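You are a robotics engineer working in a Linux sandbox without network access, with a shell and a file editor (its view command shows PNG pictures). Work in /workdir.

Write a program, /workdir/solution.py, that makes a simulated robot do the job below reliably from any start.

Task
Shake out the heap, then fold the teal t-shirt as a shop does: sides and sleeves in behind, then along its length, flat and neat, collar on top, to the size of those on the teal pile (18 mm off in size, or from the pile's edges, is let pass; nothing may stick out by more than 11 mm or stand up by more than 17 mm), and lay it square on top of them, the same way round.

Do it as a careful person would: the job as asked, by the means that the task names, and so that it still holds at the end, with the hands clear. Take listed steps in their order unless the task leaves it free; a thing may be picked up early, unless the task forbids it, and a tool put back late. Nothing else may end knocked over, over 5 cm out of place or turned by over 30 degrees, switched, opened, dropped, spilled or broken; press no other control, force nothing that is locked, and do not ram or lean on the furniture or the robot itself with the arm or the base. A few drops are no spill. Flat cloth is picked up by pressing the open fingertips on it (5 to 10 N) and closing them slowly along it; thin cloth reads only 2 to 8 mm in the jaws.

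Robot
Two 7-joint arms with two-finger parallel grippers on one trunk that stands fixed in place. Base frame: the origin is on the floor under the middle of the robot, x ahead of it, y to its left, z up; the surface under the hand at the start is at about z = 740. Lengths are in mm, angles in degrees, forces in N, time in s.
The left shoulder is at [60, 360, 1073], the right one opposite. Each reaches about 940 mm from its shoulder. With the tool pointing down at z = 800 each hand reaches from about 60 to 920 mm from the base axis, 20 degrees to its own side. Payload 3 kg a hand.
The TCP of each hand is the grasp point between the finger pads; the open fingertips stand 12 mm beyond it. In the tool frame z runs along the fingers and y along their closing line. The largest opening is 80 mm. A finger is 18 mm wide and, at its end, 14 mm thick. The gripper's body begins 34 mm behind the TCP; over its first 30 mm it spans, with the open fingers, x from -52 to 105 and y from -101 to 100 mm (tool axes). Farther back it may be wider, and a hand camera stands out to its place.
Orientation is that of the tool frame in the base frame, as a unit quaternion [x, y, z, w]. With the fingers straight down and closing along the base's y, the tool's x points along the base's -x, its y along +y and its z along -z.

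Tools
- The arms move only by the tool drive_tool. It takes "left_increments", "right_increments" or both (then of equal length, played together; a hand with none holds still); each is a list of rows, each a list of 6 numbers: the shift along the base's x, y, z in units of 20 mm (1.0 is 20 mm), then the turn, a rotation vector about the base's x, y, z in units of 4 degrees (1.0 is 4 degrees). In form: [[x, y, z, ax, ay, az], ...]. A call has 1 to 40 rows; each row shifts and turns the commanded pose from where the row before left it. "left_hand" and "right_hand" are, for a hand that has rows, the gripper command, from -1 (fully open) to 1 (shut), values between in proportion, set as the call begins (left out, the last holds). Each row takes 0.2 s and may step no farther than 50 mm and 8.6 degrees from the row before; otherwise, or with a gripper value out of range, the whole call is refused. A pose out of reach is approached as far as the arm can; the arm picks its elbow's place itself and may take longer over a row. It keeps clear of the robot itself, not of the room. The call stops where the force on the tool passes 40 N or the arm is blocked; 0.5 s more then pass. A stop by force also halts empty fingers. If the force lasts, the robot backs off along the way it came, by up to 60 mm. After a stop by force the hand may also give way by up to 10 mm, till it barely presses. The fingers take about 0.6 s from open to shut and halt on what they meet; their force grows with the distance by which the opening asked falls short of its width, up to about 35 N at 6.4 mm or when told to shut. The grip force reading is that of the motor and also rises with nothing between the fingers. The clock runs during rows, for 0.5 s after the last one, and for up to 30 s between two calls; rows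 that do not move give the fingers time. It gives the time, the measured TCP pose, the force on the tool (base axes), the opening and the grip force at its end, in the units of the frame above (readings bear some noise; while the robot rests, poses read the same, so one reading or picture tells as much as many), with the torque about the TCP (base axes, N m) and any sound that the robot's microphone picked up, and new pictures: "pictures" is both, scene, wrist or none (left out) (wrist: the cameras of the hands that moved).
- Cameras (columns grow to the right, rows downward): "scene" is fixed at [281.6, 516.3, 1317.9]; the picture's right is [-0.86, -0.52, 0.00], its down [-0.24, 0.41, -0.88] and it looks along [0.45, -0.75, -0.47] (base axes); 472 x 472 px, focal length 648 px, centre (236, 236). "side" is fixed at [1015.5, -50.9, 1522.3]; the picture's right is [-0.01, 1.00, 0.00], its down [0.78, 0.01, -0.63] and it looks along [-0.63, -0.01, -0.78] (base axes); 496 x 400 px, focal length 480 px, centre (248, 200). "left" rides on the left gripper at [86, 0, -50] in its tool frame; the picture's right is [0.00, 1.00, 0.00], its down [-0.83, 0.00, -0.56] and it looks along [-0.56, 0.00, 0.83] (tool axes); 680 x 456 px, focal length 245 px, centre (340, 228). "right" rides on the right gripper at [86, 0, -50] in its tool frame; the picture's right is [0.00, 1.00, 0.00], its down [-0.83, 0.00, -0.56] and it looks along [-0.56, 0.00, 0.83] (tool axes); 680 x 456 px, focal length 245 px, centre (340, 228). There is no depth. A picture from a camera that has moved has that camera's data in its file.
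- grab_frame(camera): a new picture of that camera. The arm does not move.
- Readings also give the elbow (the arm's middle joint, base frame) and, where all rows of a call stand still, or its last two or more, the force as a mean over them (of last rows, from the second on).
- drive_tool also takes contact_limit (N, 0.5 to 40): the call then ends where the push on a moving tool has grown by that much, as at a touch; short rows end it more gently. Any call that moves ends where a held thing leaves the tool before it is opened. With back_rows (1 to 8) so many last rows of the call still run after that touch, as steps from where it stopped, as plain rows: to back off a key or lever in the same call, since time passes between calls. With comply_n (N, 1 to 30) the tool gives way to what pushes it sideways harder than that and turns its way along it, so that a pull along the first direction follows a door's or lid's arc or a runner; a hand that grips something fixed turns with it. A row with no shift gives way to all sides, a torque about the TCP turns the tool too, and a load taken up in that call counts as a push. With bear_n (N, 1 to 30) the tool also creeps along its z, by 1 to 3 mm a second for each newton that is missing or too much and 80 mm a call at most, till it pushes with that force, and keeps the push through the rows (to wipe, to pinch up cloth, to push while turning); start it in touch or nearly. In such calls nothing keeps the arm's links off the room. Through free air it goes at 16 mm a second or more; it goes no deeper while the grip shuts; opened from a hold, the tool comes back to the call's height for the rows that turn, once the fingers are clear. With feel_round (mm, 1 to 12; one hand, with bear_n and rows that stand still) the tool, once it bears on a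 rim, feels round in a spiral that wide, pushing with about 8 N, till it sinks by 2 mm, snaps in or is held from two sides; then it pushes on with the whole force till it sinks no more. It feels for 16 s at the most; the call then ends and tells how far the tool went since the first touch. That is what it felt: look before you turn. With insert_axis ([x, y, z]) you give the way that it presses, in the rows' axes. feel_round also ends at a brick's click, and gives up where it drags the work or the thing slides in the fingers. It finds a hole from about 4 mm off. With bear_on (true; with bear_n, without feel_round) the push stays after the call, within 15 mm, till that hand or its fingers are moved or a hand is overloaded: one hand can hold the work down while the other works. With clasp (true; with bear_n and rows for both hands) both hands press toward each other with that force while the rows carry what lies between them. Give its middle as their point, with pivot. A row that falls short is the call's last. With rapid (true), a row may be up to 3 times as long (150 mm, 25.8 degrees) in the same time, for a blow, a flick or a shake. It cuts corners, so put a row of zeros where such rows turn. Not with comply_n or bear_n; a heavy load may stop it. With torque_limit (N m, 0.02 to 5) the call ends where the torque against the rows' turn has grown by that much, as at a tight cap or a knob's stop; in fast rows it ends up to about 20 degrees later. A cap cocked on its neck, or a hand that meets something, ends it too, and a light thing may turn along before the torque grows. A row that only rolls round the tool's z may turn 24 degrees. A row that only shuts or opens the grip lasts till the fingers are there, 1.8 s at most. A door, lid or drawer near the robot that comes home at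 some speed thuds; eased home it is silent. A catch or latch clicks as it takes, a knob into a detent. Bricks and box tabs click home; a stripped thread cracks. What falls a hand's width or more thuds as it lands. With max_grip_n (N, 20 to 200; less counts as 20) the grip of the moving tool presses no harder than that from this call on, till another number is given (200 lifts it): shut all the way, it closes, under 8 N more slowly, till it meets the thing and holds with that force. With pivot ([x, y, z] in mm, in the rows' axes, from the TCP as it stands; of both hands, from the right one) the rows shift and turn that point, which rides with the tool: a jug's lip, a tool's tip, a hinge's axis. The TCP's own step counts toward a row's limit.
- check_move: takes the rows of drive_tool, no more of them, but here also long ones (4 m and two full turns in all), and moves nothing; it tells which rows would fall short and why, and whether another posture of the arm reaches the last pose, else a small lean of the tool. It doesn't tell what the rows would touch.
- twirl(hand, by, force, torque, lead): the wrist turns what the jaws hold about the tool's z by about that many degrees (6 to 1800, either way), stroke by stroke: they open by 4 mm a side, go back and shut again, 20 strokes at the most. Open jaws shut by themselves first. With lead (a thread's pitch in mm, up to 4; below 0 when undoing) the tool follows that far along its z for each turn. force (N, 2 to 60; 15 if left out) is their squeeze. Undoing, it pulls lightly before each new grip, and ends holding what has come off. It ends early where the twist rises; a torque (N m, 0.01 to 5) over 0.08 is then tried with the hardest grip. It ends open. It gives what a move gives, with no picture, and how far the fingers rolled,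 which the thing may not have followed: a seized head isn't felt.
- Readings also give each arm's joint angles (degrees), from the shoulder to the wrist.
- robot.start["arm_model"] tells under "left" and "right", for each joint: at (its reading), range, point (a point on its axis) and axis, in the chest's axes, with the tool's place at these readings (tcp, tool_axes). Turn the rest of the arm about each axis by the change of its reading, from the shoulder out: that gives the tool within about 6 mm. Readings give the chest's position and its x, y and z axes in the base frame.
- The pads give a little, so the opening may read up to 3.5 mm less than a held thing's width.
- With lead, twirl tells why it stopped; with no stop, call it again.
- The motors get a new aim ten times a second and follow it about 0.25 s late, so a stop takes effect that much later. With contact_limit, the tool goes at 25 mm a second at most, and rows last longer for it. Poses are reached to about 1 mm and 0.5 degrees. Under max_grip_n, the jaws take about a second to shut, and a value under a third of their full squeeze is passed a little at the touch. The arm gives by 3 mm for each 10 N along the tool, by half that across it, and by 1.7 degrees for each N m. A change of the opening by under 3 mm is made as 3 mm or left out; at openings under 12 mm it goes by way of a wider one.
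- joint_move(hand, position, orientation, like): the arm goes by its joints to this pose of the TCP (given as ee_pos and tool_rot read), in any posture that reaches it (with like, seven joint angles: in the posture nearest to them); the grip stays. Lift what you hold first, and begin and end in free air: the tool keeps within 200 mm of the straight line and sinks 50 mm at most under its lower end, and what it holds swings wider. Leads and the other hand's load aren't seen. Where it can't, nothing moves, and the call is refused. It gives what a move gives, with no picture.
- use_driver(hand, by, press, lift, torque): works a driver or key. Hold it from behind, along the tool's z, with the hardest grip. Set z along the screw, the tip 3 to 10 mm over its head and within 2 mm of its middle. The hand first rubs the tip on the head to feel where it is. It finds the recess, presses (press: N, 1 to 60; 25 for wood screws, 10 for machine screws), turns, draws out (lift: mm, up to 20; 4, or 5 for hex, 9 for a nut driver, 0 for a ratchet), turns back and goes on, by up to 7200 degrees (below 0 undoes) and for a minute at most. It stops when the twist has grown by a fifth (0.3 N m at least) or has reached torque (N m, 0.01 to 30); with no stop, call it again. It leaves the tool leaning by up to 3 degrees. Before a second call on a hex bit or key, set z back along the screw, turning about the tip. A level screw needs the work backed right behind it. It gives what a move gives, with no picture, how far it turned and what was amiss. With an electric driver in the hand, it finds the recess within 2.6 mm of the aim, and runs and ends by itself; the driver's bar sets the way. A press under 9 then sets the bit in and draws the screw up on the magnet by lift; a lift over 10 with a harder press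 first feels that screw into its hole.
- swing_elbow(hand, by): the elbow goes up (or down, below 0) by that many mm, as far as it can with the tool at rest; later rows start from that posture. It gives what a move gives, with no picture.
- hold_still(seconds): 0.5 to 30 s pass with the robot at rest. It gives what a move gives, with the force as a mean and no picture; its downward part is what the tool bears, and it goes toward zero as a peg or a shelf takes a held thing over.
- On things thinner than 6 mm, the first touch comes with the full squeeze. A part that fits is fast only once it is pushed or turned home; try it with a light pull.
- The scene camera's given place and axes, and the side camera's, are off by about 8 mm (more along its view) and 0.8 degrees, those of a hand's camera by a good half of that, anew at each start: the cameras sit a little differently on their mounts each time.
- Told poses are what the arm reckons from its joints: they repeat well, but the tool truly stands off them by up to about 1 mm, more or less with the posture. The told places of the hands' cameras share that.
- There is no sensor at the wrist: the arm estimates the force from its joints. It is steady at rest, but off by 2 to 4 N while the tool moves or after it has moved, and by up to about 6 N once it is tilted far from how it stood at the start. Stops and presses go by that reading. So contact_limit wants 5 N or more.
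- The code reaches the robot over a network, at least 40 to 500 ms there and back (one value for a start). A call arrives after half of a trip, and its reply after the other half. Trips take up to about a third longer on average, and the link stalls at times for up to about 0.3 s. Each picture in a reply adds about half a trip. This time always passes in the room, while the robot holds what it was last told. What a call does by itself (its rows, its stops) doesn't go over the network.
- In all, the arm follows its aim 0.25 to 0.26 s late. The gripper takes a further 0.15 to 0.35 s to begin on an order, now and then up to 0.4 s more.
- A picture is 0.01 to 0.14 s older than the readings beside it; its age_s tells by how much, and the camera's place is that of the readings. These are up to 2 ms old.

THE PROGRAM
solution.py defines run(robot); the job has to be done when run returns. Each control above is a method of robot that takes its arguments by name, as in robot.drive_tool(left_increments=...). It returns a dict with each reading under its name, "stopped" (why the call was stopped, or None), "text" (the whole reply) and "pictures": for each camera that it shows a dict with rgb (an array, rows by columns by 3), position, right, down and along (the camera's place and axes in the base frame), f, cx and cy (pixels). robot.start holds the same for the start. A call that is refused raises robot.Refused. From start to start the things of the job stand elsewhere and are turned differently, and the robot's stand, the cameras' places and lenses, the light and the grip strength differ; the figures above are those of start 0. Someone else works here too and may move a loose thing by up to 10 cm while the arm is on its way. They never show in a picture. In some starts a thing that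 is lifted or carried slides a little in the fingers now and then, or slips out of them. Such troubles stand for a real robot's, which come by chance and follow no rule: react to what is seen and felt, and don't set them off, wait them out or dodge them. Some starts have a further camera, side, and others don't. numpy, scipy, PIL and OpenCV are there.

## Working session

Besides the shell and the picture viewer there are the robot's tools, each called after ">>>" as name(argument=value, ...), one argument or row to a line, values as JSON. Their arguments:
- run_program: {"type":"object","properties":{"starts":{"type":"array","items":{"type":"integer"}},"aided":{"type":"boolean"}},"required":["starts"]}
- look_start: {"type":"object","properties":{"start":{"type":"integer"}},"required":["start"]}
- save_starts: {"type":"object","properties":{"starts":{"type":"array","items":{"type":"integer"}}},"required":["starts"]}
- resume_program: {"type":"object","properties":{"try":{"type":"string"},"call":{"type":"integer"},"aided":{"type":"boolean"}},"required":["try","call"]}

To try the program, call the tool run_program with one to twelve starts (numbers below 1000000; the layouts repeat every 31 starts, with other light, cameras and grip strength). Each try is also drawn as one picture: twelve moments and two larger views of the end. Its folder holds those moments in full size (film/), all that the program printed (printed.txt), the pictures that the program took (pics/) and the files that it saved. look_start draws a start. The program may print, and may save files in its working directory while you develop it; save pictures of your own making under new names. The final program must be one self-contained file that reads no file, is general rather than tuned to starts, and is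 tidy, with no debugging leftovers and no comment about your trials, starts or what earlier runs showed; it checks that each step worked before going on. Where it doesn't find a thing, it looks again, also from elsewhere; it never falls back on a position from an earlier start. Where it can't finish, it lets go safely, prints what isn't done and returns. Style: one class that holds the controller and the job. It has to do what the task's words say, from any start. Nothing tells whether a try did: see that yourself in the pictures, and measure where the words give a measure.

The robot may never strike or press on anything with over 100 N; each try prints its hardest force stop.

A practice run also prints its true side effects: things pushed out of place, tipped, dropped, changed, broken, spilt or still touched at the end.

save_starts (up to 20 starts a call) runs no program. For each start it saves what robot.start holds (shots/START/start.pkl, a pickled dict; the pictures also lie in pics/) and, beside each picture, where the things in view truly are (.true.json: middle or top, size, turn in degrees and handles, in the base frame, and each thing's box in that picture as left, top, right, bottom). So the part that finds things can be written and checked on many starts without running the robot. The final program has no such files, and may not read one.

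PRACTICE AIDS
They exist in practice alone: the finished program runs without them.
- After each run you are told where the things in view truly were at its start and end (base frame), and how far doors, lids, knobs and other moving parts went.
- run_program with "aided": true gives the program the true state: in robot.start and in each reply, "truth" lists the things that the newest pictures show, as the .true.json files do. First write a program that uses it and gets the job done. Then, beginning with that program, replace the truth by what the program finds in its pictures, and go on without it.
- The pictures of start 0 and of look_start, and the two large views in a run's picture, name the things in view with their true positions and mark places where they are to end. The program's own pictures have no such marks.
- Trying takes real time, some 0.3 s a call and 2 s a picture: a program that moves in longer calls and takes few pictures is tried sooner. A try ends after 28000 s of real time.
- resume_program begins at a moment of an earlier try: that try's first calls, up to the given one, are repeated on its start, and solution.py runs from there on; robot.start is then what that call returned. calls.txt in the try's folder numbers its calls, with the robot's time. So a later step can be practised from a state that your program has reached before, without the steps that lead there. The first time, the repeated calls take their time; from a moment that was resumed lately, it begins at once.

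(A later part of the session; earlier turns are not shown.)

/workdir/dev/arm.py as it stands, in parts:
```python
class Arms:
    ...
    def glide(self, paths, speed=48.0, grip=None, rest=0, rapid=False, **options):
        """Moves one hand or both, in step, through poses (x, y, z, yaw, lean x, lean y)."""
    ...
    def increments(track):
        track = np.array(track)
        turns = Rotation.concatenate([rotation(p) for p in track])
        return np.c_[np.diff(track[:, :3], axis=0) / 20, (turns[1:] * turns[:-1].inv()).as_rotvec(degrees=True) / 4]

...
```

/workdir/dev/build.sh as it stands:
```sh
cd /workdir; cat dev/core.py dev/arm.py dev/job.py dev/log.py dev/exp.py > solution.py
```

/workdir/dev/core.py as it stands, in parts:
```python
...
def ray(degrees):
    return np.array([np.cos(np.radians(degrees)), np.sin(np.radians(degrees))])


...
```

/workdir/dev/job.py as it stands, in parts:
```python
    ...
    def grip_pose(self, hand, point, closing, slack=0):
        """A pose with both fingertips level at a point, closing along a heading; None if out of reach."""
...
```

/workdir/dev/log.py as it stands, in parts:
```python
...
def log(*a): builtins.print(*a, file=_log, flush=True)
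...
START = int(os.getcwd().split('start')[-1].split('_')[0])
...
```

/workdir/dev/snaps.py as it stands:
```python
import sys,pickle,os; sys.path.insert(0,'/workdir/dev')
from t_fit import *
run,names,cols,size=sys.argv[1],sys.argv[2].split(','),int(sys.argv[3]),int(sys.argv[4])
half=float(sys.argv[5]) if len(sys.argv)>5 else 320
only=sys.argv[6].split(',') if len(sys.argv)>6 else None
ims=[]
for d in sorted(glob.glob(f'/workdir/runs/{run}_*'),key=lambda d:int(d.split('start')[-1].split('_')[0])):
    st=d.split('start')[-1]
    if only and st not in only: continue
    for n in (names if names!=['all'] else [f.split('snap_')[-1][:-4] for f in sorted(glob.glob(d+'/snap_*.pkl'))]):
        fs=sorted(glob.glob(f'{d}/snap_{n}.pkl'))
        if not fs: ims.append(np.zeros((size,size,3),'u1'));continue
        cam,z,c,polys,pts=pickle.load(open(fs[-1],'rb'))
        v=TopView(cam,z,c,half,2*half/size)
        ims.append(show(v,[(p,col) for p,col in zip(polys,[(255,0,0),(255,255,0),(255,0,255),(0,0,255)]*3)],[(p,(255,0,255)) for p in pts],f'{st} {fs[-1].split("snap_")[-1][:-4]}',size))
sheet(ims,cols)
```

>>> run_program(
  starts=[1,32,63,4,35,66,0,31,62,8,39,70],
  aided=true,
)

```text
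start 1: the program ran to its end; ended at 151 s after 61 calls; force stops 1, the hardest at 40 N; side effects: none; picture: runs/010_start1/film.png
truly, at the start (base frame, mm): teal t-shirt middle [431.0, -31.0, 770.0], its own corners (two of the hem, then the upper outer ends) [[354.0, -8.0, 742.0], [419.0, -59.0, 745.0], [416.0, -116.0, 741.0], [379.0, 60.0, 741.0]], the middle of its top edge [529.0, -60.0, 749.0], 18% lying open; folded teal t-shirt middle [476.0, -321.0, 771.0], turned -90.0 degrees; folded teal t-shirt middle [485.0, -317.0, 750.0], turned -92.0 degrees
truly, at the end (base frame, mm): teal t-shirt middle [551.0, 123.0, 748.0], its own corners (two of the hem, then the upper outer ends) [[515.0, -131.0, 741.0], [595.0, -129.0, 744.0], [508.0, 241.0, 745.0], [569.0, 232.0, 748.0]], the middle of its top edge [549.0, 342.0, 742.0], 54% lying open; folded teal t-shirt middle [476.0, -321.0, 771.0], turned -90.0 degrees; folded teal t-shirt middle [485.0, -317.0, 750.0], turned -92.0 degrees

start 32: the program ran to its end; ended at 155 s after 61 calls; force stops 1, the hardest at 40 N; side effects: none; picture: runs/010_start32/film.png
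truly, at the start (base frame, mm): teal t-shirt middle [431.0, -31.0, 770.0], its own corners (two of the hem, then the upper outer ends) [[354.0, -8.0, 742.0], [419.0, -59.0, 745.0], [416.0, -116.0, 741.0], [379.0, 60.0, 741.0]], the middle of its top edge [529.0, -59.0, 749.0], 18% lying open; folded teal t-shirt middle [476.0, -321.0, 771.0], turned -90.0 degrees; folded teal t-shirt middle [485.0, -317.0, 750.0], turned -92.0 degrees
truly, at the end (base frame, mm): teal t-shirt middle [542.0, 116.0, 748.0], its own corners (two of the hem, then the upper outer ends) [[500.0, -134.0, 742.0], [587.0, -143.0, 742.0], [497.0, 234.0, 745.0], [562.0, 221.0, 748.0]], the middle of its top edge [552.0, 334.0, 742.0], 52% lying open; folded teal t-shirt middle [476.0, -321.0, 771.0], turned -90.0 degrees; folded teal t-shirt middle [485.0, -317.0, 750.0], turned -92.0 degrees

start 63: the program ran to its end; ended at 150 s after 60 calls; force stops 0; side effects: none; picture: runs/010_start63/film.png
truly, at the start (base frame, mm): teal t-shirt middle [431.0, -31.0, 770.0], its own corners (two of the hem, then the upper outer ends) [[354.0, -8.0, 742.0], [419.0, -59.0, 745.0], [416.0, -116.0, 741.0], [379.0, 60.0, 741.0]], the middle of its top edge [529.0, -60.0, 749.0], 18% lying open; folded teal t-shirt middle [476.0, -321.0, 771.0], turned -90.0 degrees; folded teal t-shirt middle [485.0, -317.0, 750.0], turned -92.0 degrees
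truly, at the end (base frame, mm): teal t-shirt middle [547.0, 120.0, 747.0], its own corners (two of the hem, then the upper outer ends) [[500.0, -135.0, 742.0], [594.0, -134.0, 742.0], [499.0, 237.0, 745.0], [569.0, 227.0, 749.0]], the middle of its top edge [547.0, 340.0, 742.0], 54% lying open; folded teal t-shirt middle [476.0, -321.0, 771.0], turned -90.0 degrees; folded teal t-shirt middle [485.0, -317.0, 750.0], turned -92.0 degrees

start 4: the program ran to its end; ended at 146 s after 60 calls; force stops 0; side effects: none; picture: runs/010_start4/film.png
truly, at the start (base frame, mm): teal t-shirt middle [600.0, 162.0, 770.0], its own corners (two of the hem, then the upper outer ends) [[521.0, 149.0, 742.0], [601.0, 131.0, 745.0], [623.0, 79.0, 741.0], [513.0, 221.0, 741.0]], the middle of its top edge [700.0, 179.0, 749.0], 18% lying open; folded teal t-shirt middle [524.0, -158.0, 771.0], turned -89.0 degrees; folded teal t-shirt middle [532.0, -153.0, 750.0], turned -91.0 degrees
truly, at the end (base frame, mm): teal t-shirt middle [549.0, 245.0, 747.0], its own corners (two of the hem, then the upper outer ends) [[512.0, -3.0, 742.0], [608.0, -10.0, 749.0], [503.0, 363.0, 745.0], [592.0, 370.0, 741.0]], the middle of its top edge [554.0, 464.0, 742.0], 52% lying open; folded teal t-shirt middle [524.0, -158.0, 771.0], turned -89.0 degrees; folded teal t-shirt middle [532.0, -153.0, 750.0], turned -91.0 degrees

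start 35: the program ran to its end; ended at 144 s after 61 calls; force stops 1, the hardest at 40 N; side effects: none; picture: runs/010_start35/film.png
truly, at the start (base frame, mm): teal t-shirt middle [600.0, 162.0, 770.0], its own corners (two of the hem, then the upper outer ends) [[521.0, 149.0, 742.0], [601.0, 131.0, 745.0], [623.0, 79.0, 741.0], [513.0, 221.0, 741.0]], the middle of its top edge [700.0, 179.0, 749.0], 18% lying open; folded teal t-shirt middle [524.0, -158.0, 771.0], turned -89.0 degrees; folded teal t-shirt middle [532.0, -153.0, 750.0], turned -91.0 degrees
truly, at the end (base frame, mm): teal t-shirt middle [547.0, 245.0, 747.0], its own corners (two of the hem, then the upper outer ends) [[511.0, -6.0, 741.0], [603.0, -9.0, 742.0], [510.0, 365.0, 745.0], [582.0, 357.0, 741.0]], the middle of its top edge [541.0, 462.0, 742.0], 54% lying open; folded teal t-shirt middle [524.0, -158.0, 771.0], turned -89.0 degrees; folded teal t-shirt middle [532.0, -153.0, 750.0], turned -91.0 degrees

start 66: the program ran to its end; ended at 145 s after 60 calls; force stops 0; side effects: none; picture: runs/010_start66/film.png
truly, at the start (base frame, mm): teal t-shirt middle [600.0, 162.0, 770.0], its own corners (two of the hem, then the upper outer ends) [[521.0, 150.0, 742.0], [601.0, 131.0, 745.0], [623.0, 79.0, 741.0], [513.0, 221.0, 741.0]], the middle of its top edge [700.0, 180.0, 749.0], 18% lying open; folded teal t-shirt middle [524.0, -157.0, 771.0], turned -89.0 degrees; folded teal t-shirt middle [532.0, -153.0, 750.0], turned -91.0 degrees
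truly, at the end (base frame, mm): teal t-shirt middle [548.0, 248.0, 747.0], its own corners (two of the hem, then the upper outer ends) [[502.0, -6.0, 742.0], [585.0, -6.0, 746.0], [507.0, 364.0, 745.0], [580.0, 357.0, 747.0]], the middle of its top edge [549.0, 467.0, 742.0], 53% lying open; folded teal t-shirt middle [524.0, -157.0, 771.0], turned -89.0 degrees; folded teal t-shirt middle [532.0, -153.0, 750.0], turned -91.0 degrees

start 0: the program ran to its end; ended at 165 s after 71 calls; force stops 1, the hardest at 40 N; side effects: none; picture: runs/010_start0/film.png
truly, at the start (base frame, mm): teal t-shirt middle [666.0, 7.0, 770.0], its own corners (two of the hem, then the upper outer ends) [[593.0, 38.0, 742.0], [651.0, -20.0, 745.0], [642.0, -76.0, 741.0], [625.0, 103.0, 741.0]], the middle of its top edge [761.0, -32.0, 749.0], 18% lying open; folded teal t-shirt middle [652.0, -269.0, 771.0], turned -82.0 degrees; folded teal t-shirt middle [664.0, -259.0, 750.0], turned -85.0 degrees
truly, at the end (base frame, mm): teal t-shirt middle [719.0, -236.0, 790.0], its own corners (two of the hem, then the upper outer ends) [[710.0, -321.0, 784.0], [802.0, -279.0, 742.0], [769.0, -105.0, 741.0], [784.0, -196.0, 793.0]], the middle of its top edge [726.0, -142.0, 772.0], 27% lying open; folded teal t-shirt middle [652.0, -269.0, 771.0], turned -82.0 degrees; folded teal t-shirt middle [664.0, -259.0, 750.0], turned -85.0 degrees

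start 31: the program ran to its end; ended at 154 s after 70 calls; force stops 0; side effects: none; picture: runs/010_start31/film.png
truly, at the start (base frame, mm): teal t-shirt middle [666.0, 7.0, 770.0], its own corners (two of the hem, then the upper outer ends) [[593.0, 39.0, 742.0], [651.0, -20.0, 745.0], [642.0, -76.0, 741.0], [625.0, 103.0, 741.0]], the middle of its top edge [761.0, -32.0, 749.0], 18% lying open; folded teal t-shirt middle [653.0, -269.0, 771.0], turned -82.0 degrees; folded teal t-shirt middle [664.0, -259.0, 750.0], turned -85.0 degrees
truly, at the end (base frame, mm): teal t-shirt middle [731.0, -220.0, 786.0], its own corners (two of the hem, then the upper outer ends) [[715.0, -257.0, 808.0], [787.0, -251.0, 742.0], [733.0, -119.0, 741.0], [761.0, -214.0, 788.0]], the middle of its top edge [699.0, -108.0, 742.0], 31% lying open; folded teal t-shirt middle [653.0, -269.0, 771.0], turned -82.0 degrees; folded teal t-shirt middle [664.0, -259.0, 750.0], turned -85.0 degrees

start 62: the program ran to its end; ended at 163 s after 70 calls; force stops 0; side effects: none; picture: runs/010_start62/film.png
truly, at the start (base frame, mm): teal t-shirt middle [666.0, 7.0, 770.0], its own corners (two of the hem, then the upper outer ends) [[593.0, 39.0, 742.0], [651.0, -20.0, 745.0], [642.0, -76.0, 741.0], [625.0, 103.0, 741.0]], the middle of its top edge [761.0, -32.0, 749.0], 18% lying open; folded teal t-shirt middle [653.0, -269.0, 771.0], turned -82.0 degrees; folded teal t-shirt middle [664.0, -259.0, 750.0], turned -85.0 degrees
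truly, at the end (base frame, mm): teal t-shirt middle [713.0, -231.0, 791.0], its own corners (two of the hem, then the upper outer ends) [[687.0, -292.0, 784.0], [835.0, -249.0, 758.0], [774.0, -114.0, 742.0], [766.0, -179.0, 794.0]], the middle of its top edge [718.0, -137.0, 772.0], 26% lying open; folded teal t-shirt middle [653.0, -269.0, 771.0], turned -82.0 degrees; folded teal t-shirt middle [664.0, -259.0, 750.0], turned -85.0 degrees

start 8: the program ran to its end; ended at 175 s after 70 calls; force stops 0; side effects: none; picture: runs/010_start8/film.png
truly, at the start (base frame, mm): teal t-shirt middle [498.0, -17.0, 770.0], its own corners (two of the hem, then the upper outer ends) [[428.0, 25.0, 742.0], [479.0, -41.0, 745.0], [462.0, -95.0, 741.0], [469.0, 84.0, 741.0]], the middle of its top edge [586.0, -68.0, 749.0], 18% lying open; folded teal t-shirt middle [545.0, -282.0, 771.0], turned -83.0 degrees; folded teal t-shirt middle [557.0, -272.0, 750.0], turned -86.0 degrees
truly, at the end (base frame, mm): teal t-shirt middle [635.0, -251.0, 785.0], its own corners (two of the hem, then the upper outer ends) [[597.0, -304.0, 794.0], [740.0, -345.0, 742.0], [671.0, -135.0, 741.0], [685.0, -216.0, 789.0]], the middle of its top edge [658.0, -170.0, 741.0], 30% lying open; folded teal t-shirt middle [545.0, -282.0, 771.0], turned -83.0 degrees; folded teal t-shirt middle [557.0, -272.0, 750.0], turned -86.0 degrees

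start 39: the program ran to its end; ended at 185 s after 70 calls; force stops 0; side effects: none; picture: runs/010_start39/film.png
truly, at the start (base frame, mm): teal t-shirt middle [498.0, -16.0, 770.0], its own corners (two of the hem, then the upper outer ends) [[428.0, 25.0, 742.0], [479.0, -41.0, 745.0], [462.0, -95.0, 741.0], [469.0, 85.0, 741.0]], the middle of its top edge [586.0, -67.0, 749.0], 18% lying open; folded teal t-shirt middle [545.0, -282.0, 771.0], turned -83.0 degrees; folded teal t-shirt middle [557.0, -272.0, 750.0], turned -86.0 degrees
truly, at the end (base frame, mm): teal t-shirt middle [612.0, -251.0, 789.0], its own corners (two of the hem, then the upper outer ends) [[601.0, -322.0, 790.0], [737.0, -317.0, 751.0], [667.0, -129.0, 741.0], [670.0, -202.0, 796.0]], the middle of its top edge [625.0, -158.0, 776.0], 28% lying open; folded teal t-shirt middle [545.0, -282.0, 771.0], turned -83.0 degrees; folded teal t-shirt middle [557.0, -272.0, 750.0], turned -86.0 degrees

start 70: the program ran to its end; ended at 178 s after 71 calls; force stops 1, the hardest at 40 N; side effects: none; picture: runs/010_start70/film.png
truly, at the start (base frame, mm): teal t-shirt middle [498.0, -16.0, 770.0], its own corners (two of the hem, then the upper outer ends) [[428.0, 25.0, 742.0], [479.0, -41.0, 745.0], [462.0, -95.0, 741.0], [469.0, 85.0, 741.0]], the middle of its top edge [586.0, -67.0, 749.0], 18% lying open; folded teal t-shirt middle [545.0, -282.0, 771.0], turned -83.0 degrees; folded teal t-shirt middle [557.0, -272.0, 750.0], turned -86.0 degrees
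truly, at the end (base frame, mm): teal t-shirt middle [605.0, -243.0, 788.0], its own corners (two of the hem, then the upper outer ends) [[600.0, -329.0, 786.0], [716.0, -294.0, 747.0], [662.0, -103.0, 742.0], [660.0, -218.0, 795.0]], the middle of its top edge [638.0, -158.0, 760.0], 29% lying open; folded teal t-shirt middle [545.0, -282.0, 771.0], turned -83.0 degrees; folded teal t-shirt middle [557.0, -272.0, 750.0], turned -86.0 degrees
```

```bash
cd /workdir; python3 dev/snaps.py 010 2,3,4 6 280 290 0,1,4,8,31,32,35,39,62,63,66,70;  for s in 4 0; do grep -v "^      [TC]" runs/010_start$s/log.txt | cut -c1-190 | grep -A22 "pinch/fold_length r1[0-9]" | head -$((s==4?12:24)); done
```

```text
#51 pinch/fold_length r11 t=124.3 (2.7/3) l:[467, 232, 840] F[0, 0, 2] w52.0 r:[612, 163, 859] F[0, 0, 0] w52.0
     ! right hand out of reach, approached as far as the arm can: row 8 (row 8: the arm would meet the other arm; short by 73.0 mm and 6.0 degrees)
#52 pinch/fold_length r10 t=127.5 (3.2/2) l:[468, 234, 792] F[-1, 0, 2] w52.0 r:[624, 200, 807] F[0, 0, 0] w52.0
     ! right hand out of reach, approached as far as the arm can: row 6 (row 6: the arm would meet the other arm; short by 8.0 mm and 0.0 degrees)
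#53 pinch/fold_length r1 t=129.2 (1.7/2) l:[468, 234, 791] F[0, 0, 0] w0.0 r:[625, 199, 805] F[0, 1, 1] w0.0
#54 fold_length r7 t=130.3 (1.1/2) l:[468, 234, 829] F[0, 1, -2] w0.0 r:[624, 200, 870] F[1, 0, -2] w0.0
     ! left hand out of reach, approached as far as the arm can: row 2 (row 2: the arm would meet the other arm; short by 27.0 mm and 0.0 degrees)
#55 swing/fold_length r13 t=133.7 (3.4/3) l:[563, 295, 829] F[0, 0, 1] w0.0 r:[529, 138, 870] F[0, -2, -2] w0.0
#56 lay/fold_length r12 t=136.8 (3.1/3) l:[659, -73, 1043] F[0, 1, 0] w0.0 r:[656, -245, 1043] F[2, -1, -3] w0.0
#57 lay/fold_length r11 t=139.8 (3.0/2) l:[423, -72, 806] F[2, 1, 2] w0.0 r:[420, -239, 806] F[1, 1, -2] w0.0
#58 let_go/fold_length r1 t=141.1 (1.3/1) l:[422, -73, 806] F[2, 1, 1] w40.0 r:[420, -240, 807] F[1, 0, -2] w40.0
#59 let_go/fold_length r2 t=143.8 (2.7/2) l:[423, -73, 886] F[0, 0, 1] w40.0 r:[421, -240, 886] F[0, -1, -3] w40.0
#52 pinch/fold_length r11 t=122.0 (4.8/4) l:[509, 136, 896] F[2, 5, -1] w52.1 r:[627, 17, 878] F[-1, 0, -3] w51.8
     ! left hand out of reach, approached as far as the arm can: row 8 (row 8: the arm would meet the other arm; short by 28.0 mm and 20.0 degrees)
     ! right hand out of reach, approached as far as the arm can: row 8 (row 8: the arm would meet the other arm; short by 64.0 mm and 5.0 degrees)
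     ! stopped in row 8 (left hand): the arm was blocked (arm near the other arm); the commanded pose is now the measured one
#53 pinch/fold_length r14 t=125.9 (3.9/3) l:[506, 129, 818] F[0, 2, 0] w52.1 r:[654, 82, 810] F[-1, 0, 0] w51.8
     ! stopped in row 10 (left hand): the arm was blocked (arm near the other arm); the commanded pose is now the measured one
#54 pinch/fold_length r1 t=127.6 (1.7/1) l:[505, 128, 817] F[1, 1, 1] w0.0 r:[654, 81, 809] F[0, -1, 1] w0.0
#55 fold_length r7 t=131.4 (3.8/3) l:[505, 128, 1015] F[0, 0, 0] w0.0 r:[653, 81, 1038] F[-1, 0, 0] w0.0
     ! left hand out of reach, approached as far as the arm can: row 6 (row 6: the arm would meet the other arm; short by 31.0 mm and 0.0 degrees)
#56 swing/fold_length r12 t=134.5 (3.1/3) l:[603, 178, 1016] F[-1, 3, 0] w0.0 r:[556, 31, 1038] F[-1, 0, 0] w0.0
#57 lay/fold_length r8 t=136.8 (2.3/1) l:[739, 158, 1004] F[-1, 1, 0] w0.0 r:[739, -11, 1004] F[-1, 1, 0] w0.0
#58 lay/fold_length r11 t=139.8 (3.0/4) l:[503, 156, 768] F[0, 1, 2] w0.0 r:[503, -8, 768] F[0, -1, -2] w0.0
#59 let_go/fold_length r1 t=141.2 (1.4/8) l:[503, 156, 768] F[1, 0, 1] w40.0 r:[503, -8, 768] F[0, 0, -2] w40.0
#60 let_go/fold_length r2 t=142.3 (1.1/5) l:[503, 156, 848] F[1, 2, -1] w40.0 r:[504, -9, 848] F[0, -3, -2] w40.0
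#61 look/see_packet r6 t=144.2 (1.9/2) l:[529, 73, 1052] F[2, 1, 0] w79.9 r:[469, -401, 1019] F[0, 0, 0] w79.9
packet 0.25 [ 6.05563757e+02  7.33418416e+01 -4.60901780e-01] [227.87248479 205.        ]
#62 transfer r4 t=146.0 (1.8/1) l:[470, 400, 1020] F[1, 1, 0] w79.9
#63 pinch/transfer r9 t=148.5 (2.5/2) r:[505, 74, 790] F[-1, 0, 1] w52.1
#64 pinch/transfer r2 t=149.6 (1.1/3) r:[506, 74, 766] F[-1, -1, 1] w52.1
#65 pinch/transfer r1 t=152.3 (2.7/14) r:[506, 75, 761] F[-1, -2, 6] w2.7
#66 transfer r8 t=154.8 (2.5/14) r:[685, 73, 1030] F[-1, 0, 0] w2.7
#67 lay/transfer r11 t=157.7 (2.9/13) r:[792, -257, 1041] F[-1, -1, 1] w2.4
#68 lay/transfer r11 t=160.6 (2.9/18) r:[560, -280, 809] F[2, -1, -1] w2.7
#69 let_go/transfer r1 t=161.9 (1.3/8) r:[560, -281, 808] F[1, -2, -1] w39.7
```

View /tmp/m.png

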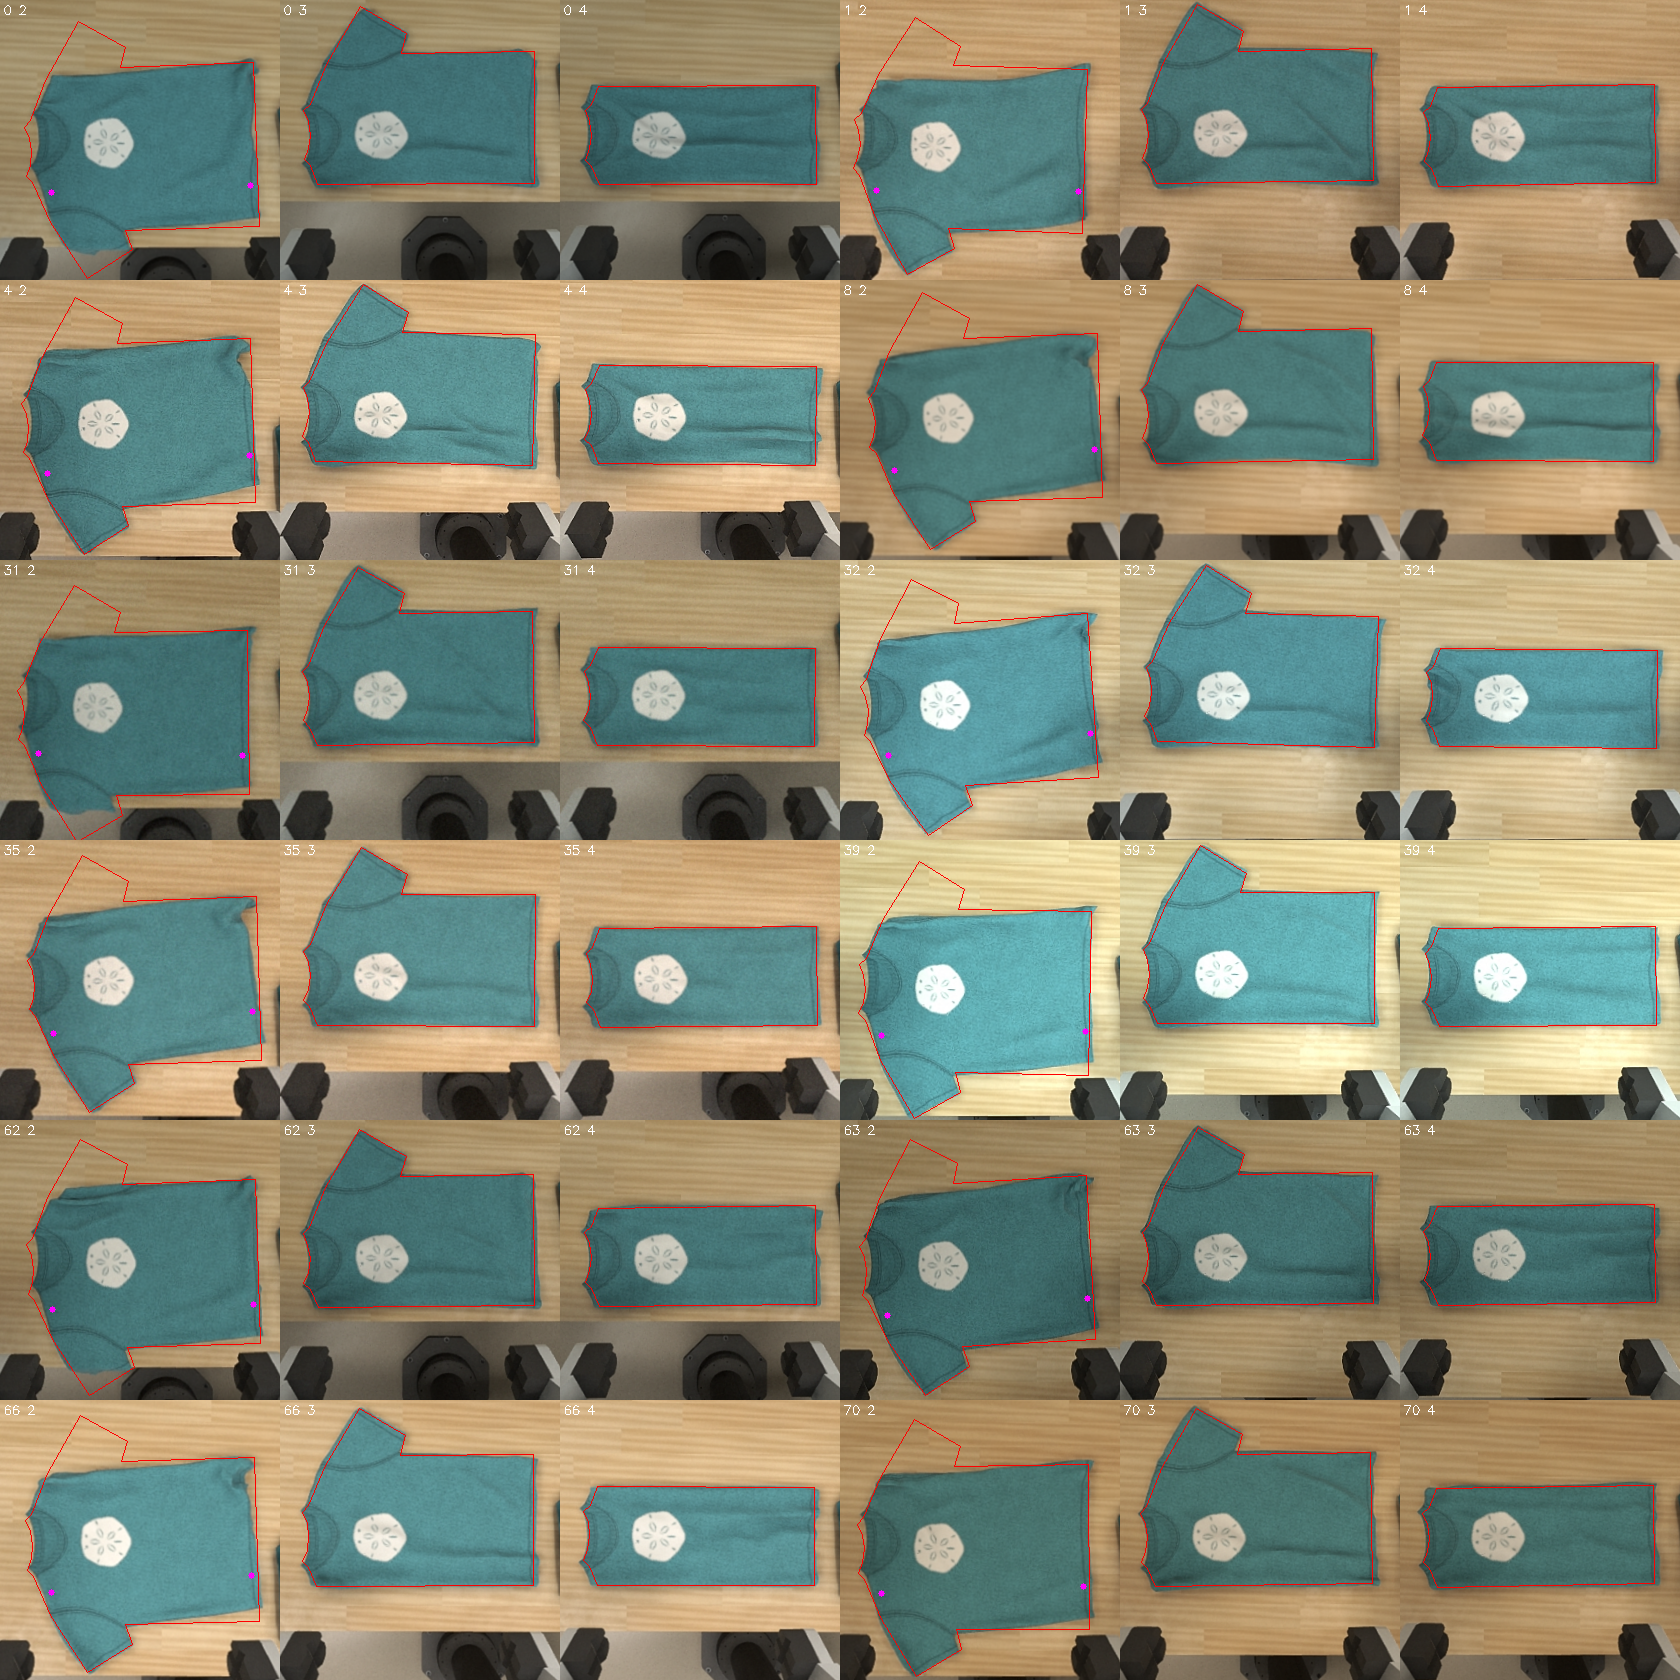

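```bash
cd /workdir; cp dev/exp.py dev/exp_full.py; cp dev/job.py dev/job_010.py; cat > dev/exp.py <<'E'
def run(robot):
    a = Arms(robot); k = START // 31
    a.glide({'left': [470, 330, 950, -20, 0, 0], 'right': [600, -250, 950, 150, 0, 0]}, rapid=True, speed=100, grip={'left': 52, 'right': 52})
    mids = [(550, 240), (580, 140), (630, 110), (590, 175), (540, 260), (540, 110)]
    mid = np.array(mids[k], float)
    t = time.time()
    for skew in (0, 8, 14, 20, 27):
        line = f'{mid} skew {skew}:'
        for lean in (0, 6, 12, 17):
            way = ray(-skew)
            L = np.r_[mid - 88 * way, 758, -skew, lean * way]
            Rr = a.grip_pose('right', mid + 88 * way, -90 - skew, 0)
            if Rr is None: line += ' unreach'; break
            Rr[3] -= 180 * round(Rr[3] / 180 - 1); Rr[2] += 5
            tl = [a.aim['left'], L + [0, 0, 100, 0, 0, 0], L, L, L]
            tr = [a.aim['right'], a.aim['right'], Rr + [0, -150, 80, 0, 0, 0], Rr + [0, -40, 30, 0, 0, 0], Rr]
            r = robot.check_move(left_increments=a.increments(tl).tolist(), right_increments=a.increments(tr).tolist())
            if skew == 0 and lean == 0: log(r['text'][:700])
            import re
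            line += f' L{lean}/R{np.linalg.norm(Rr[4:]):.0f}:' + (','.join(re.findall(r'short by ([\d.]+)', r['text'])) or 'ok') + ('*' if 'other arm' in r['text'] else '')
        log(line)
    log(time.time() - t)
E
sh dev/build.sh
```

```text
(no output)
```

>>> run_program(
  starts=[1,32,63,94,125,156],
  aided=true,
)

```text
start 1: the program ran to its end; ended at 7 s after 21 calls; force stops 0; side effects: none; picture: runs/011_start1/film.png
truly, at the start (base frame, mm): teal t-shirt middle [431.0, -31.0, 770.0], its own corners (two of the hem, then the upper outer ends) [[354.0, -8.0, 742.0], [419.0, -59.0, 745.0], [416.0, -116.0, 741.0], [379.0, 60.0, 741.0]], the middle of its top edge [529.0, -60.0, 749.0], 18% lying open; folded teal t-shirt middle [476.0, -321.0, 771.0], turned -90.0 degrees; folded teal t-shirt middle [485.0, -317.0, 750.0], turned -92.0 degrees
truly, at the end (base frame, mm): teal t-shirt middle [431.0, -31.0, 770.0], its own corners (two of the hem, then the upper outer ends) [[354.0, -8.0, 742.0], [419.0, -59.0, 745.0], [416.0, -116.0, 741.0], [379.0, 60.0, 741.0]], the middle of its top edge [529.0, -60.0, 749.0], 18% lying open; folded teal t-shirt middle [476.0, -321.0, 771.0], turned -90.0 degrees; folded teal t-shirt middle [485.0, -317.0, 750.0], turned -92.0 degrees

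start 32: the program ran to its end; ended at 10 s after 21 calls; force stops 0; side effects: none; picture: runs/011_start32/film.png
truly, at the start (base frame, mm): teal t-shirt middle [431.0, -31.0, 770.0], its own corners (two of the hem, then the upper outer ends) [[354.0, -8.0, 742.0], [419.0, -59.0, 745.0], [416.0, -116.0, 741.0], [379.0, 60.0, 741.0]], the middle of its top edge [529.0, -59.0, 749.0], 18% lying open; folded teal t-shirt middle [476.0, -321.0, 771.0], turned -90.0 degrees; folded teal t-shirt middle [485.0, -317.0, 750.0], turned -92.0 degrees
truly, at the end (base frame, mm): teal t-shirt middle [431.0, -31.0, 770.0], its own corners (two of the hem, then the upper outer ends) [[354.0, -8.0, 742.0], [419.0, -59.0, 745.0], [416.0, -116.0, 741.0], [379.0, 60.0, 741.0]], the middle of its top edge [529.0, -59.0, 749.0], 18% lying open; folded teal t-shirt middle [476.0, -321.0, 771.0], turned -90.0 degrees; folded teal t-shirt middle [485.0, -317.0, 750.0], turned -92.0 degrees

start 63: the program ran to its end; ended at 8 s after 21 calls; force stops 0; side effects: none; picture: runs/011_start63/film.png
truly, at the start (base frame, mm): teal t-shirt middle [431.0, -31.0, 770.0], its own corners (two of the hem, then the upper outer ends) [[354.0, -8.0, 742.0], [419.0, -59.0, 745.0], [416.0, -116.0, 741.0], [379.0, 60.0, 741.0]], the middle of its top edge [529.0, -60.0, 749.0], 18% lying open; folded teal t-shirt middle [476.0, -321.0, 771.0], turned -90.0 degrees; folded teal t-shirt middle [485.0, -317.0, 750.0], turned -92.0 degrees
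truly, at the end (base frame, mm): teal t-shirt middle [431.0, -31.0, 770.0], its own corners (two of the hem, then the upper outer ends) [[354.0, -8.0, 742.0], [419.0, -59.0, 745.0], [416.0, -116.0, 741.0], [379.0, 60.0, 741.0]], the middle of its top edge [529.0, -60.0, 749.0], 18% lying open; folded teal t-shirt middle [476.0, -321.0, 771.0], turned -90.0 degrees; folded teal t-shirt middle [485.0, -317.0, 750.0], turned -92.0 degrees

start 94: the program ran to its end; ended at 5 s after 21 calls; force stops 0; side effects: none; picture: runs/011_start94/film.png
truly, at the start (base frame, mm): teal t-shirt middle [431.0, -31.0, 770.0], its own corners (two of the hem, then the upper outer ends) [[354.0, -8.0, 742.0], [419.0, -59.0, 745.0], [416.0, -116.0, 741.0], [379.0, 60.0, 741.0]], the middle of its top edge [529.0, -59.0, 749.0], 18% lying open; folded teal t-shirt middle [476.0, -321.0, 771.0], turned -90.0 degrees; folded teal t-shirt middle [485.0, -317.0, 750.0], turned -92.0 degrees
truly, at the end (base frame, mm): teal t-shirt middle [431.0, -31.0, 770.0], its own corners (two of the hem, then the upper outer ends) [[354.0, -8.0, 742.0], [419.0, -59.0, 745.0], [416.0, -116.0, 741.0], [379.0, 60.0, 741.0]], the middle of its top edge [529.0, -59.0, 749.0], 18% lying open; folded teal t-shirt middle [476.0, -321.0, 771.0], turned -90.0 degrees; folded teal t-shirt middle [485.0, -317.0, 750.0], turned -92.0 degrees

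start 125: the program ran to its end; ended at 2 s after 1 calls; force stops 0; side effects: none; picture: runs/011_start125/film.png
truly, at the start (base frame, mm): teal t-shirt middle [431.0, -31.0, 770.0], its own corners (two of the hem, then the upper outer ends) [[354.0, -8.0, 742.0], [419.0, -59.0, 745.0], [416.0, -116.0, 741.0], [379.0, 60.0, 741.0]], the middle of its top edge [529.0, -60.0, 749.0], 18% lying open; folded teal t-shirt middle [476.0, -321.0, 771.0], turned -90.0 degrees; folded teal t-shirt middle [485.0, -317.0, 750.0], turned -92.0 degrees
truly, at the end (base frame, mm): teal t-shirt middle [431.0, -31.0, 770.0], its own corners (two of the hem, then the upper outer ends) [[354.0, -8.0, 742.0], [419.0, -59.0, 745.0], [416.0, -116.0, 741.0], [379.0, 60.0, 741.0]], the middle of its top edge [529.0, -60.0, 749.0], 18% lying open; folded teal t-shirt middle [476.0, -321.0, 771.0], turned -90.0 degrees; folded teal t-shirt middle [485.0, -317.0, 750.0], turned -92.0 degrees

start 156: the program ran to its end; ended at 5 s after 21 calls; force stops 0; side effects: none; picture: runs/011_start156/film.png
truly, at the start (base frame, mm): teal t-shirt middle [431.0, -31.0, 770.0], its own corners (two of the hem, then the upper outer ends) [[354.0, -8.0, 742.0], [419.0, -59.0, 745.0], [416.0, -116.0, 741.0], [379.0, 60.0, 741.0]], the middle of its top edge [529.0, -59.0, 749.0], 18% lying open; folded teal t-shirt middle [476.0, -321.0, 771.0], turned -90.0 degrees; folded teal t-shirt middle [485.0, -317.0, 750.0], turned -92.0 degrees
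truly, at the end (base frame, mm): teal t-shirt middle [431.0, -31.0, 770.0], its own corners (two of the hem, then the upper outer ends) [[354.0, -8.0, 742.0], [419.0, -59.0, 745.0], [416.0, -116.0, 741.0], [379.0, 60.0, 741.0]], the middle of its top edge [529.0, -59.0, 749.0], 18% lying open; folded teal t-shirt middle [476.0, -321.0, 771.0], turned -90.0 degrees; folded teal t-shirt middle [485.0, -317.0, 750.0], turned -92.0 degrees
```

```bash
cd /workdir; head -c 900 runs/011_start1/log.txt; echo; for s in 1 32 63 94 125 156; do grep skew runs/011_start$s/log.txt; done; tail -1 runs/011_start1/log.txt
```

```text
right hand would fall short: row 3, 4 (row 3: the arm would meet the other arm; short by 10.0 mm and 0.0 degrees; another posture of the arm reaches the last pose)
[550. 240.] skew 0: L0/R22:10.0* L6/R22:38.0* L12/R22:38.0* L17/R22:25.0*
[550. 240.] skew 8: L0/R20:30.0* L6/R20:20.0* L12/R20:20.0* L17/R20:10.0*
[550. 240.] skew 14: L0/R18:20.0* L6/R18:10.0* L12/R18:ok L17/R18:ok
[550. 240.] skew 20: L0/R15:13.0* L6/R15:ok L12/R15:ok L17/R15:20.0*
[550. 240.] skew 27: L0/R10:ok L6/R10:ok L12/R10:38.0* L17/R10:50.0*
11.188474893569946

[550. 240.] skew 0: L0/R22:10.0* L6/R22:38.0* L12/R22:38.0* L17/R22:25.0*
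[550. 240.] skew 8: L0/R20:30.0* L6/R20:20.0* L12/R20:20.0* L17/R20:10.0*
[550. 240.] skew 14: L0/R18:20.0* L6/R18:10.0* L12/R18:ok L17/R18:ok
[550. 240.] skew 20: L0/R15:13.0* L6/R15:ok L12/R15:ok L17/R15:20.0*
[550. 240.] skew 27: L0/R10:ok L6/R10:ok L12/R10:38.0* L17/R10:50.0*
[580. 140.] skew 0: L0/R0:50.0* L6/R0:25.0* L12/R0:ok L17/R0:ok
[580. 140.] skew 8: L0/R0:25.0* L6/R0:ok L12/R0:ok L17/R0:ok
[580. 140.] skew 14: L0/R0:13.0* L6/R0:ok L12/R0:ok L17/R0:ok
[580. 140.] skew 20: L0/R0:ok L6/R0:ok L12/R0:ok L17/R0:ok
[580. 140.] skew 27: L0/R0:ok L6/R0:ok L12/R0:ok L17/R0:ok
[630. 110.] skew 0: L0/R8:20.0* L6/R8:10.0* L12/R8:38.0* L17/R8:25.0*
[630. 110.] skew 8: L0/R5:50.0* L6/R5:38.0* L12/R5:13.0* L17/R5:ok
[630. 110.] skew 14: L0/R3:38.0* L6/R3:13.0* L12/R3:ok L17/R3:ok
[630. 110.] skew 20: L0/R0:13.0* L6/R0:ok L12/R0:ok L17/R0:ok
[630. 110.] skew 27: L0/R0:ok L6/R0:ok L12/R0:ok L17/R0:ok
[590. 175.] skew 0: L0/R12:10.0* L6/R12:50.0* L12/R12:38.0* L17/R12:25.0*
[590. 175.] skew 8: L0/R9:38.0* L6/R9:25.0* L12/R9:13.0* L17/R9:ok
[590. 175.] skew 14: L0/R7:25.0* L6/R7:13.0* L12/R7:ok L17/R7:ok
[590. 175.] skew 20: L0/R3:13.0* L6/R3:ok L12/R3:ok L17/R3:ok
[590. 175.] skew 27: L0/R0:ok L6/R0:ok L12/R0:ok L17/R0:ok
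[540. 260.] skew 0: unreach
[540. 260.] skew 8: unreach
[540. 260.] skew 14: unreach
[540. 260.] skew 20: unreach
[540. 260.] skew 27: unreach
[540. 110.] skew 0: L0/R0:25.0* L6/R0:ok L12/R0:ok L17/R0:ok
[540. 110.] skew 8: L0/R0:ok L6/R0:ok L12/R0:ok L17/R0:ok
[540. 110.] skew 14: L0/R0:ok L6/R0:ok L12/R0:ok L17/R0:ok
[540. 110.] skew 20: L0/R0:ok L6/R0:ok L12/R0:ok L17/R0:ok
[540. 110.] skew 27: L0/R0:ok L6/R0:ok L12/R0:ok L17/R0:ok
11.188474893569946
```

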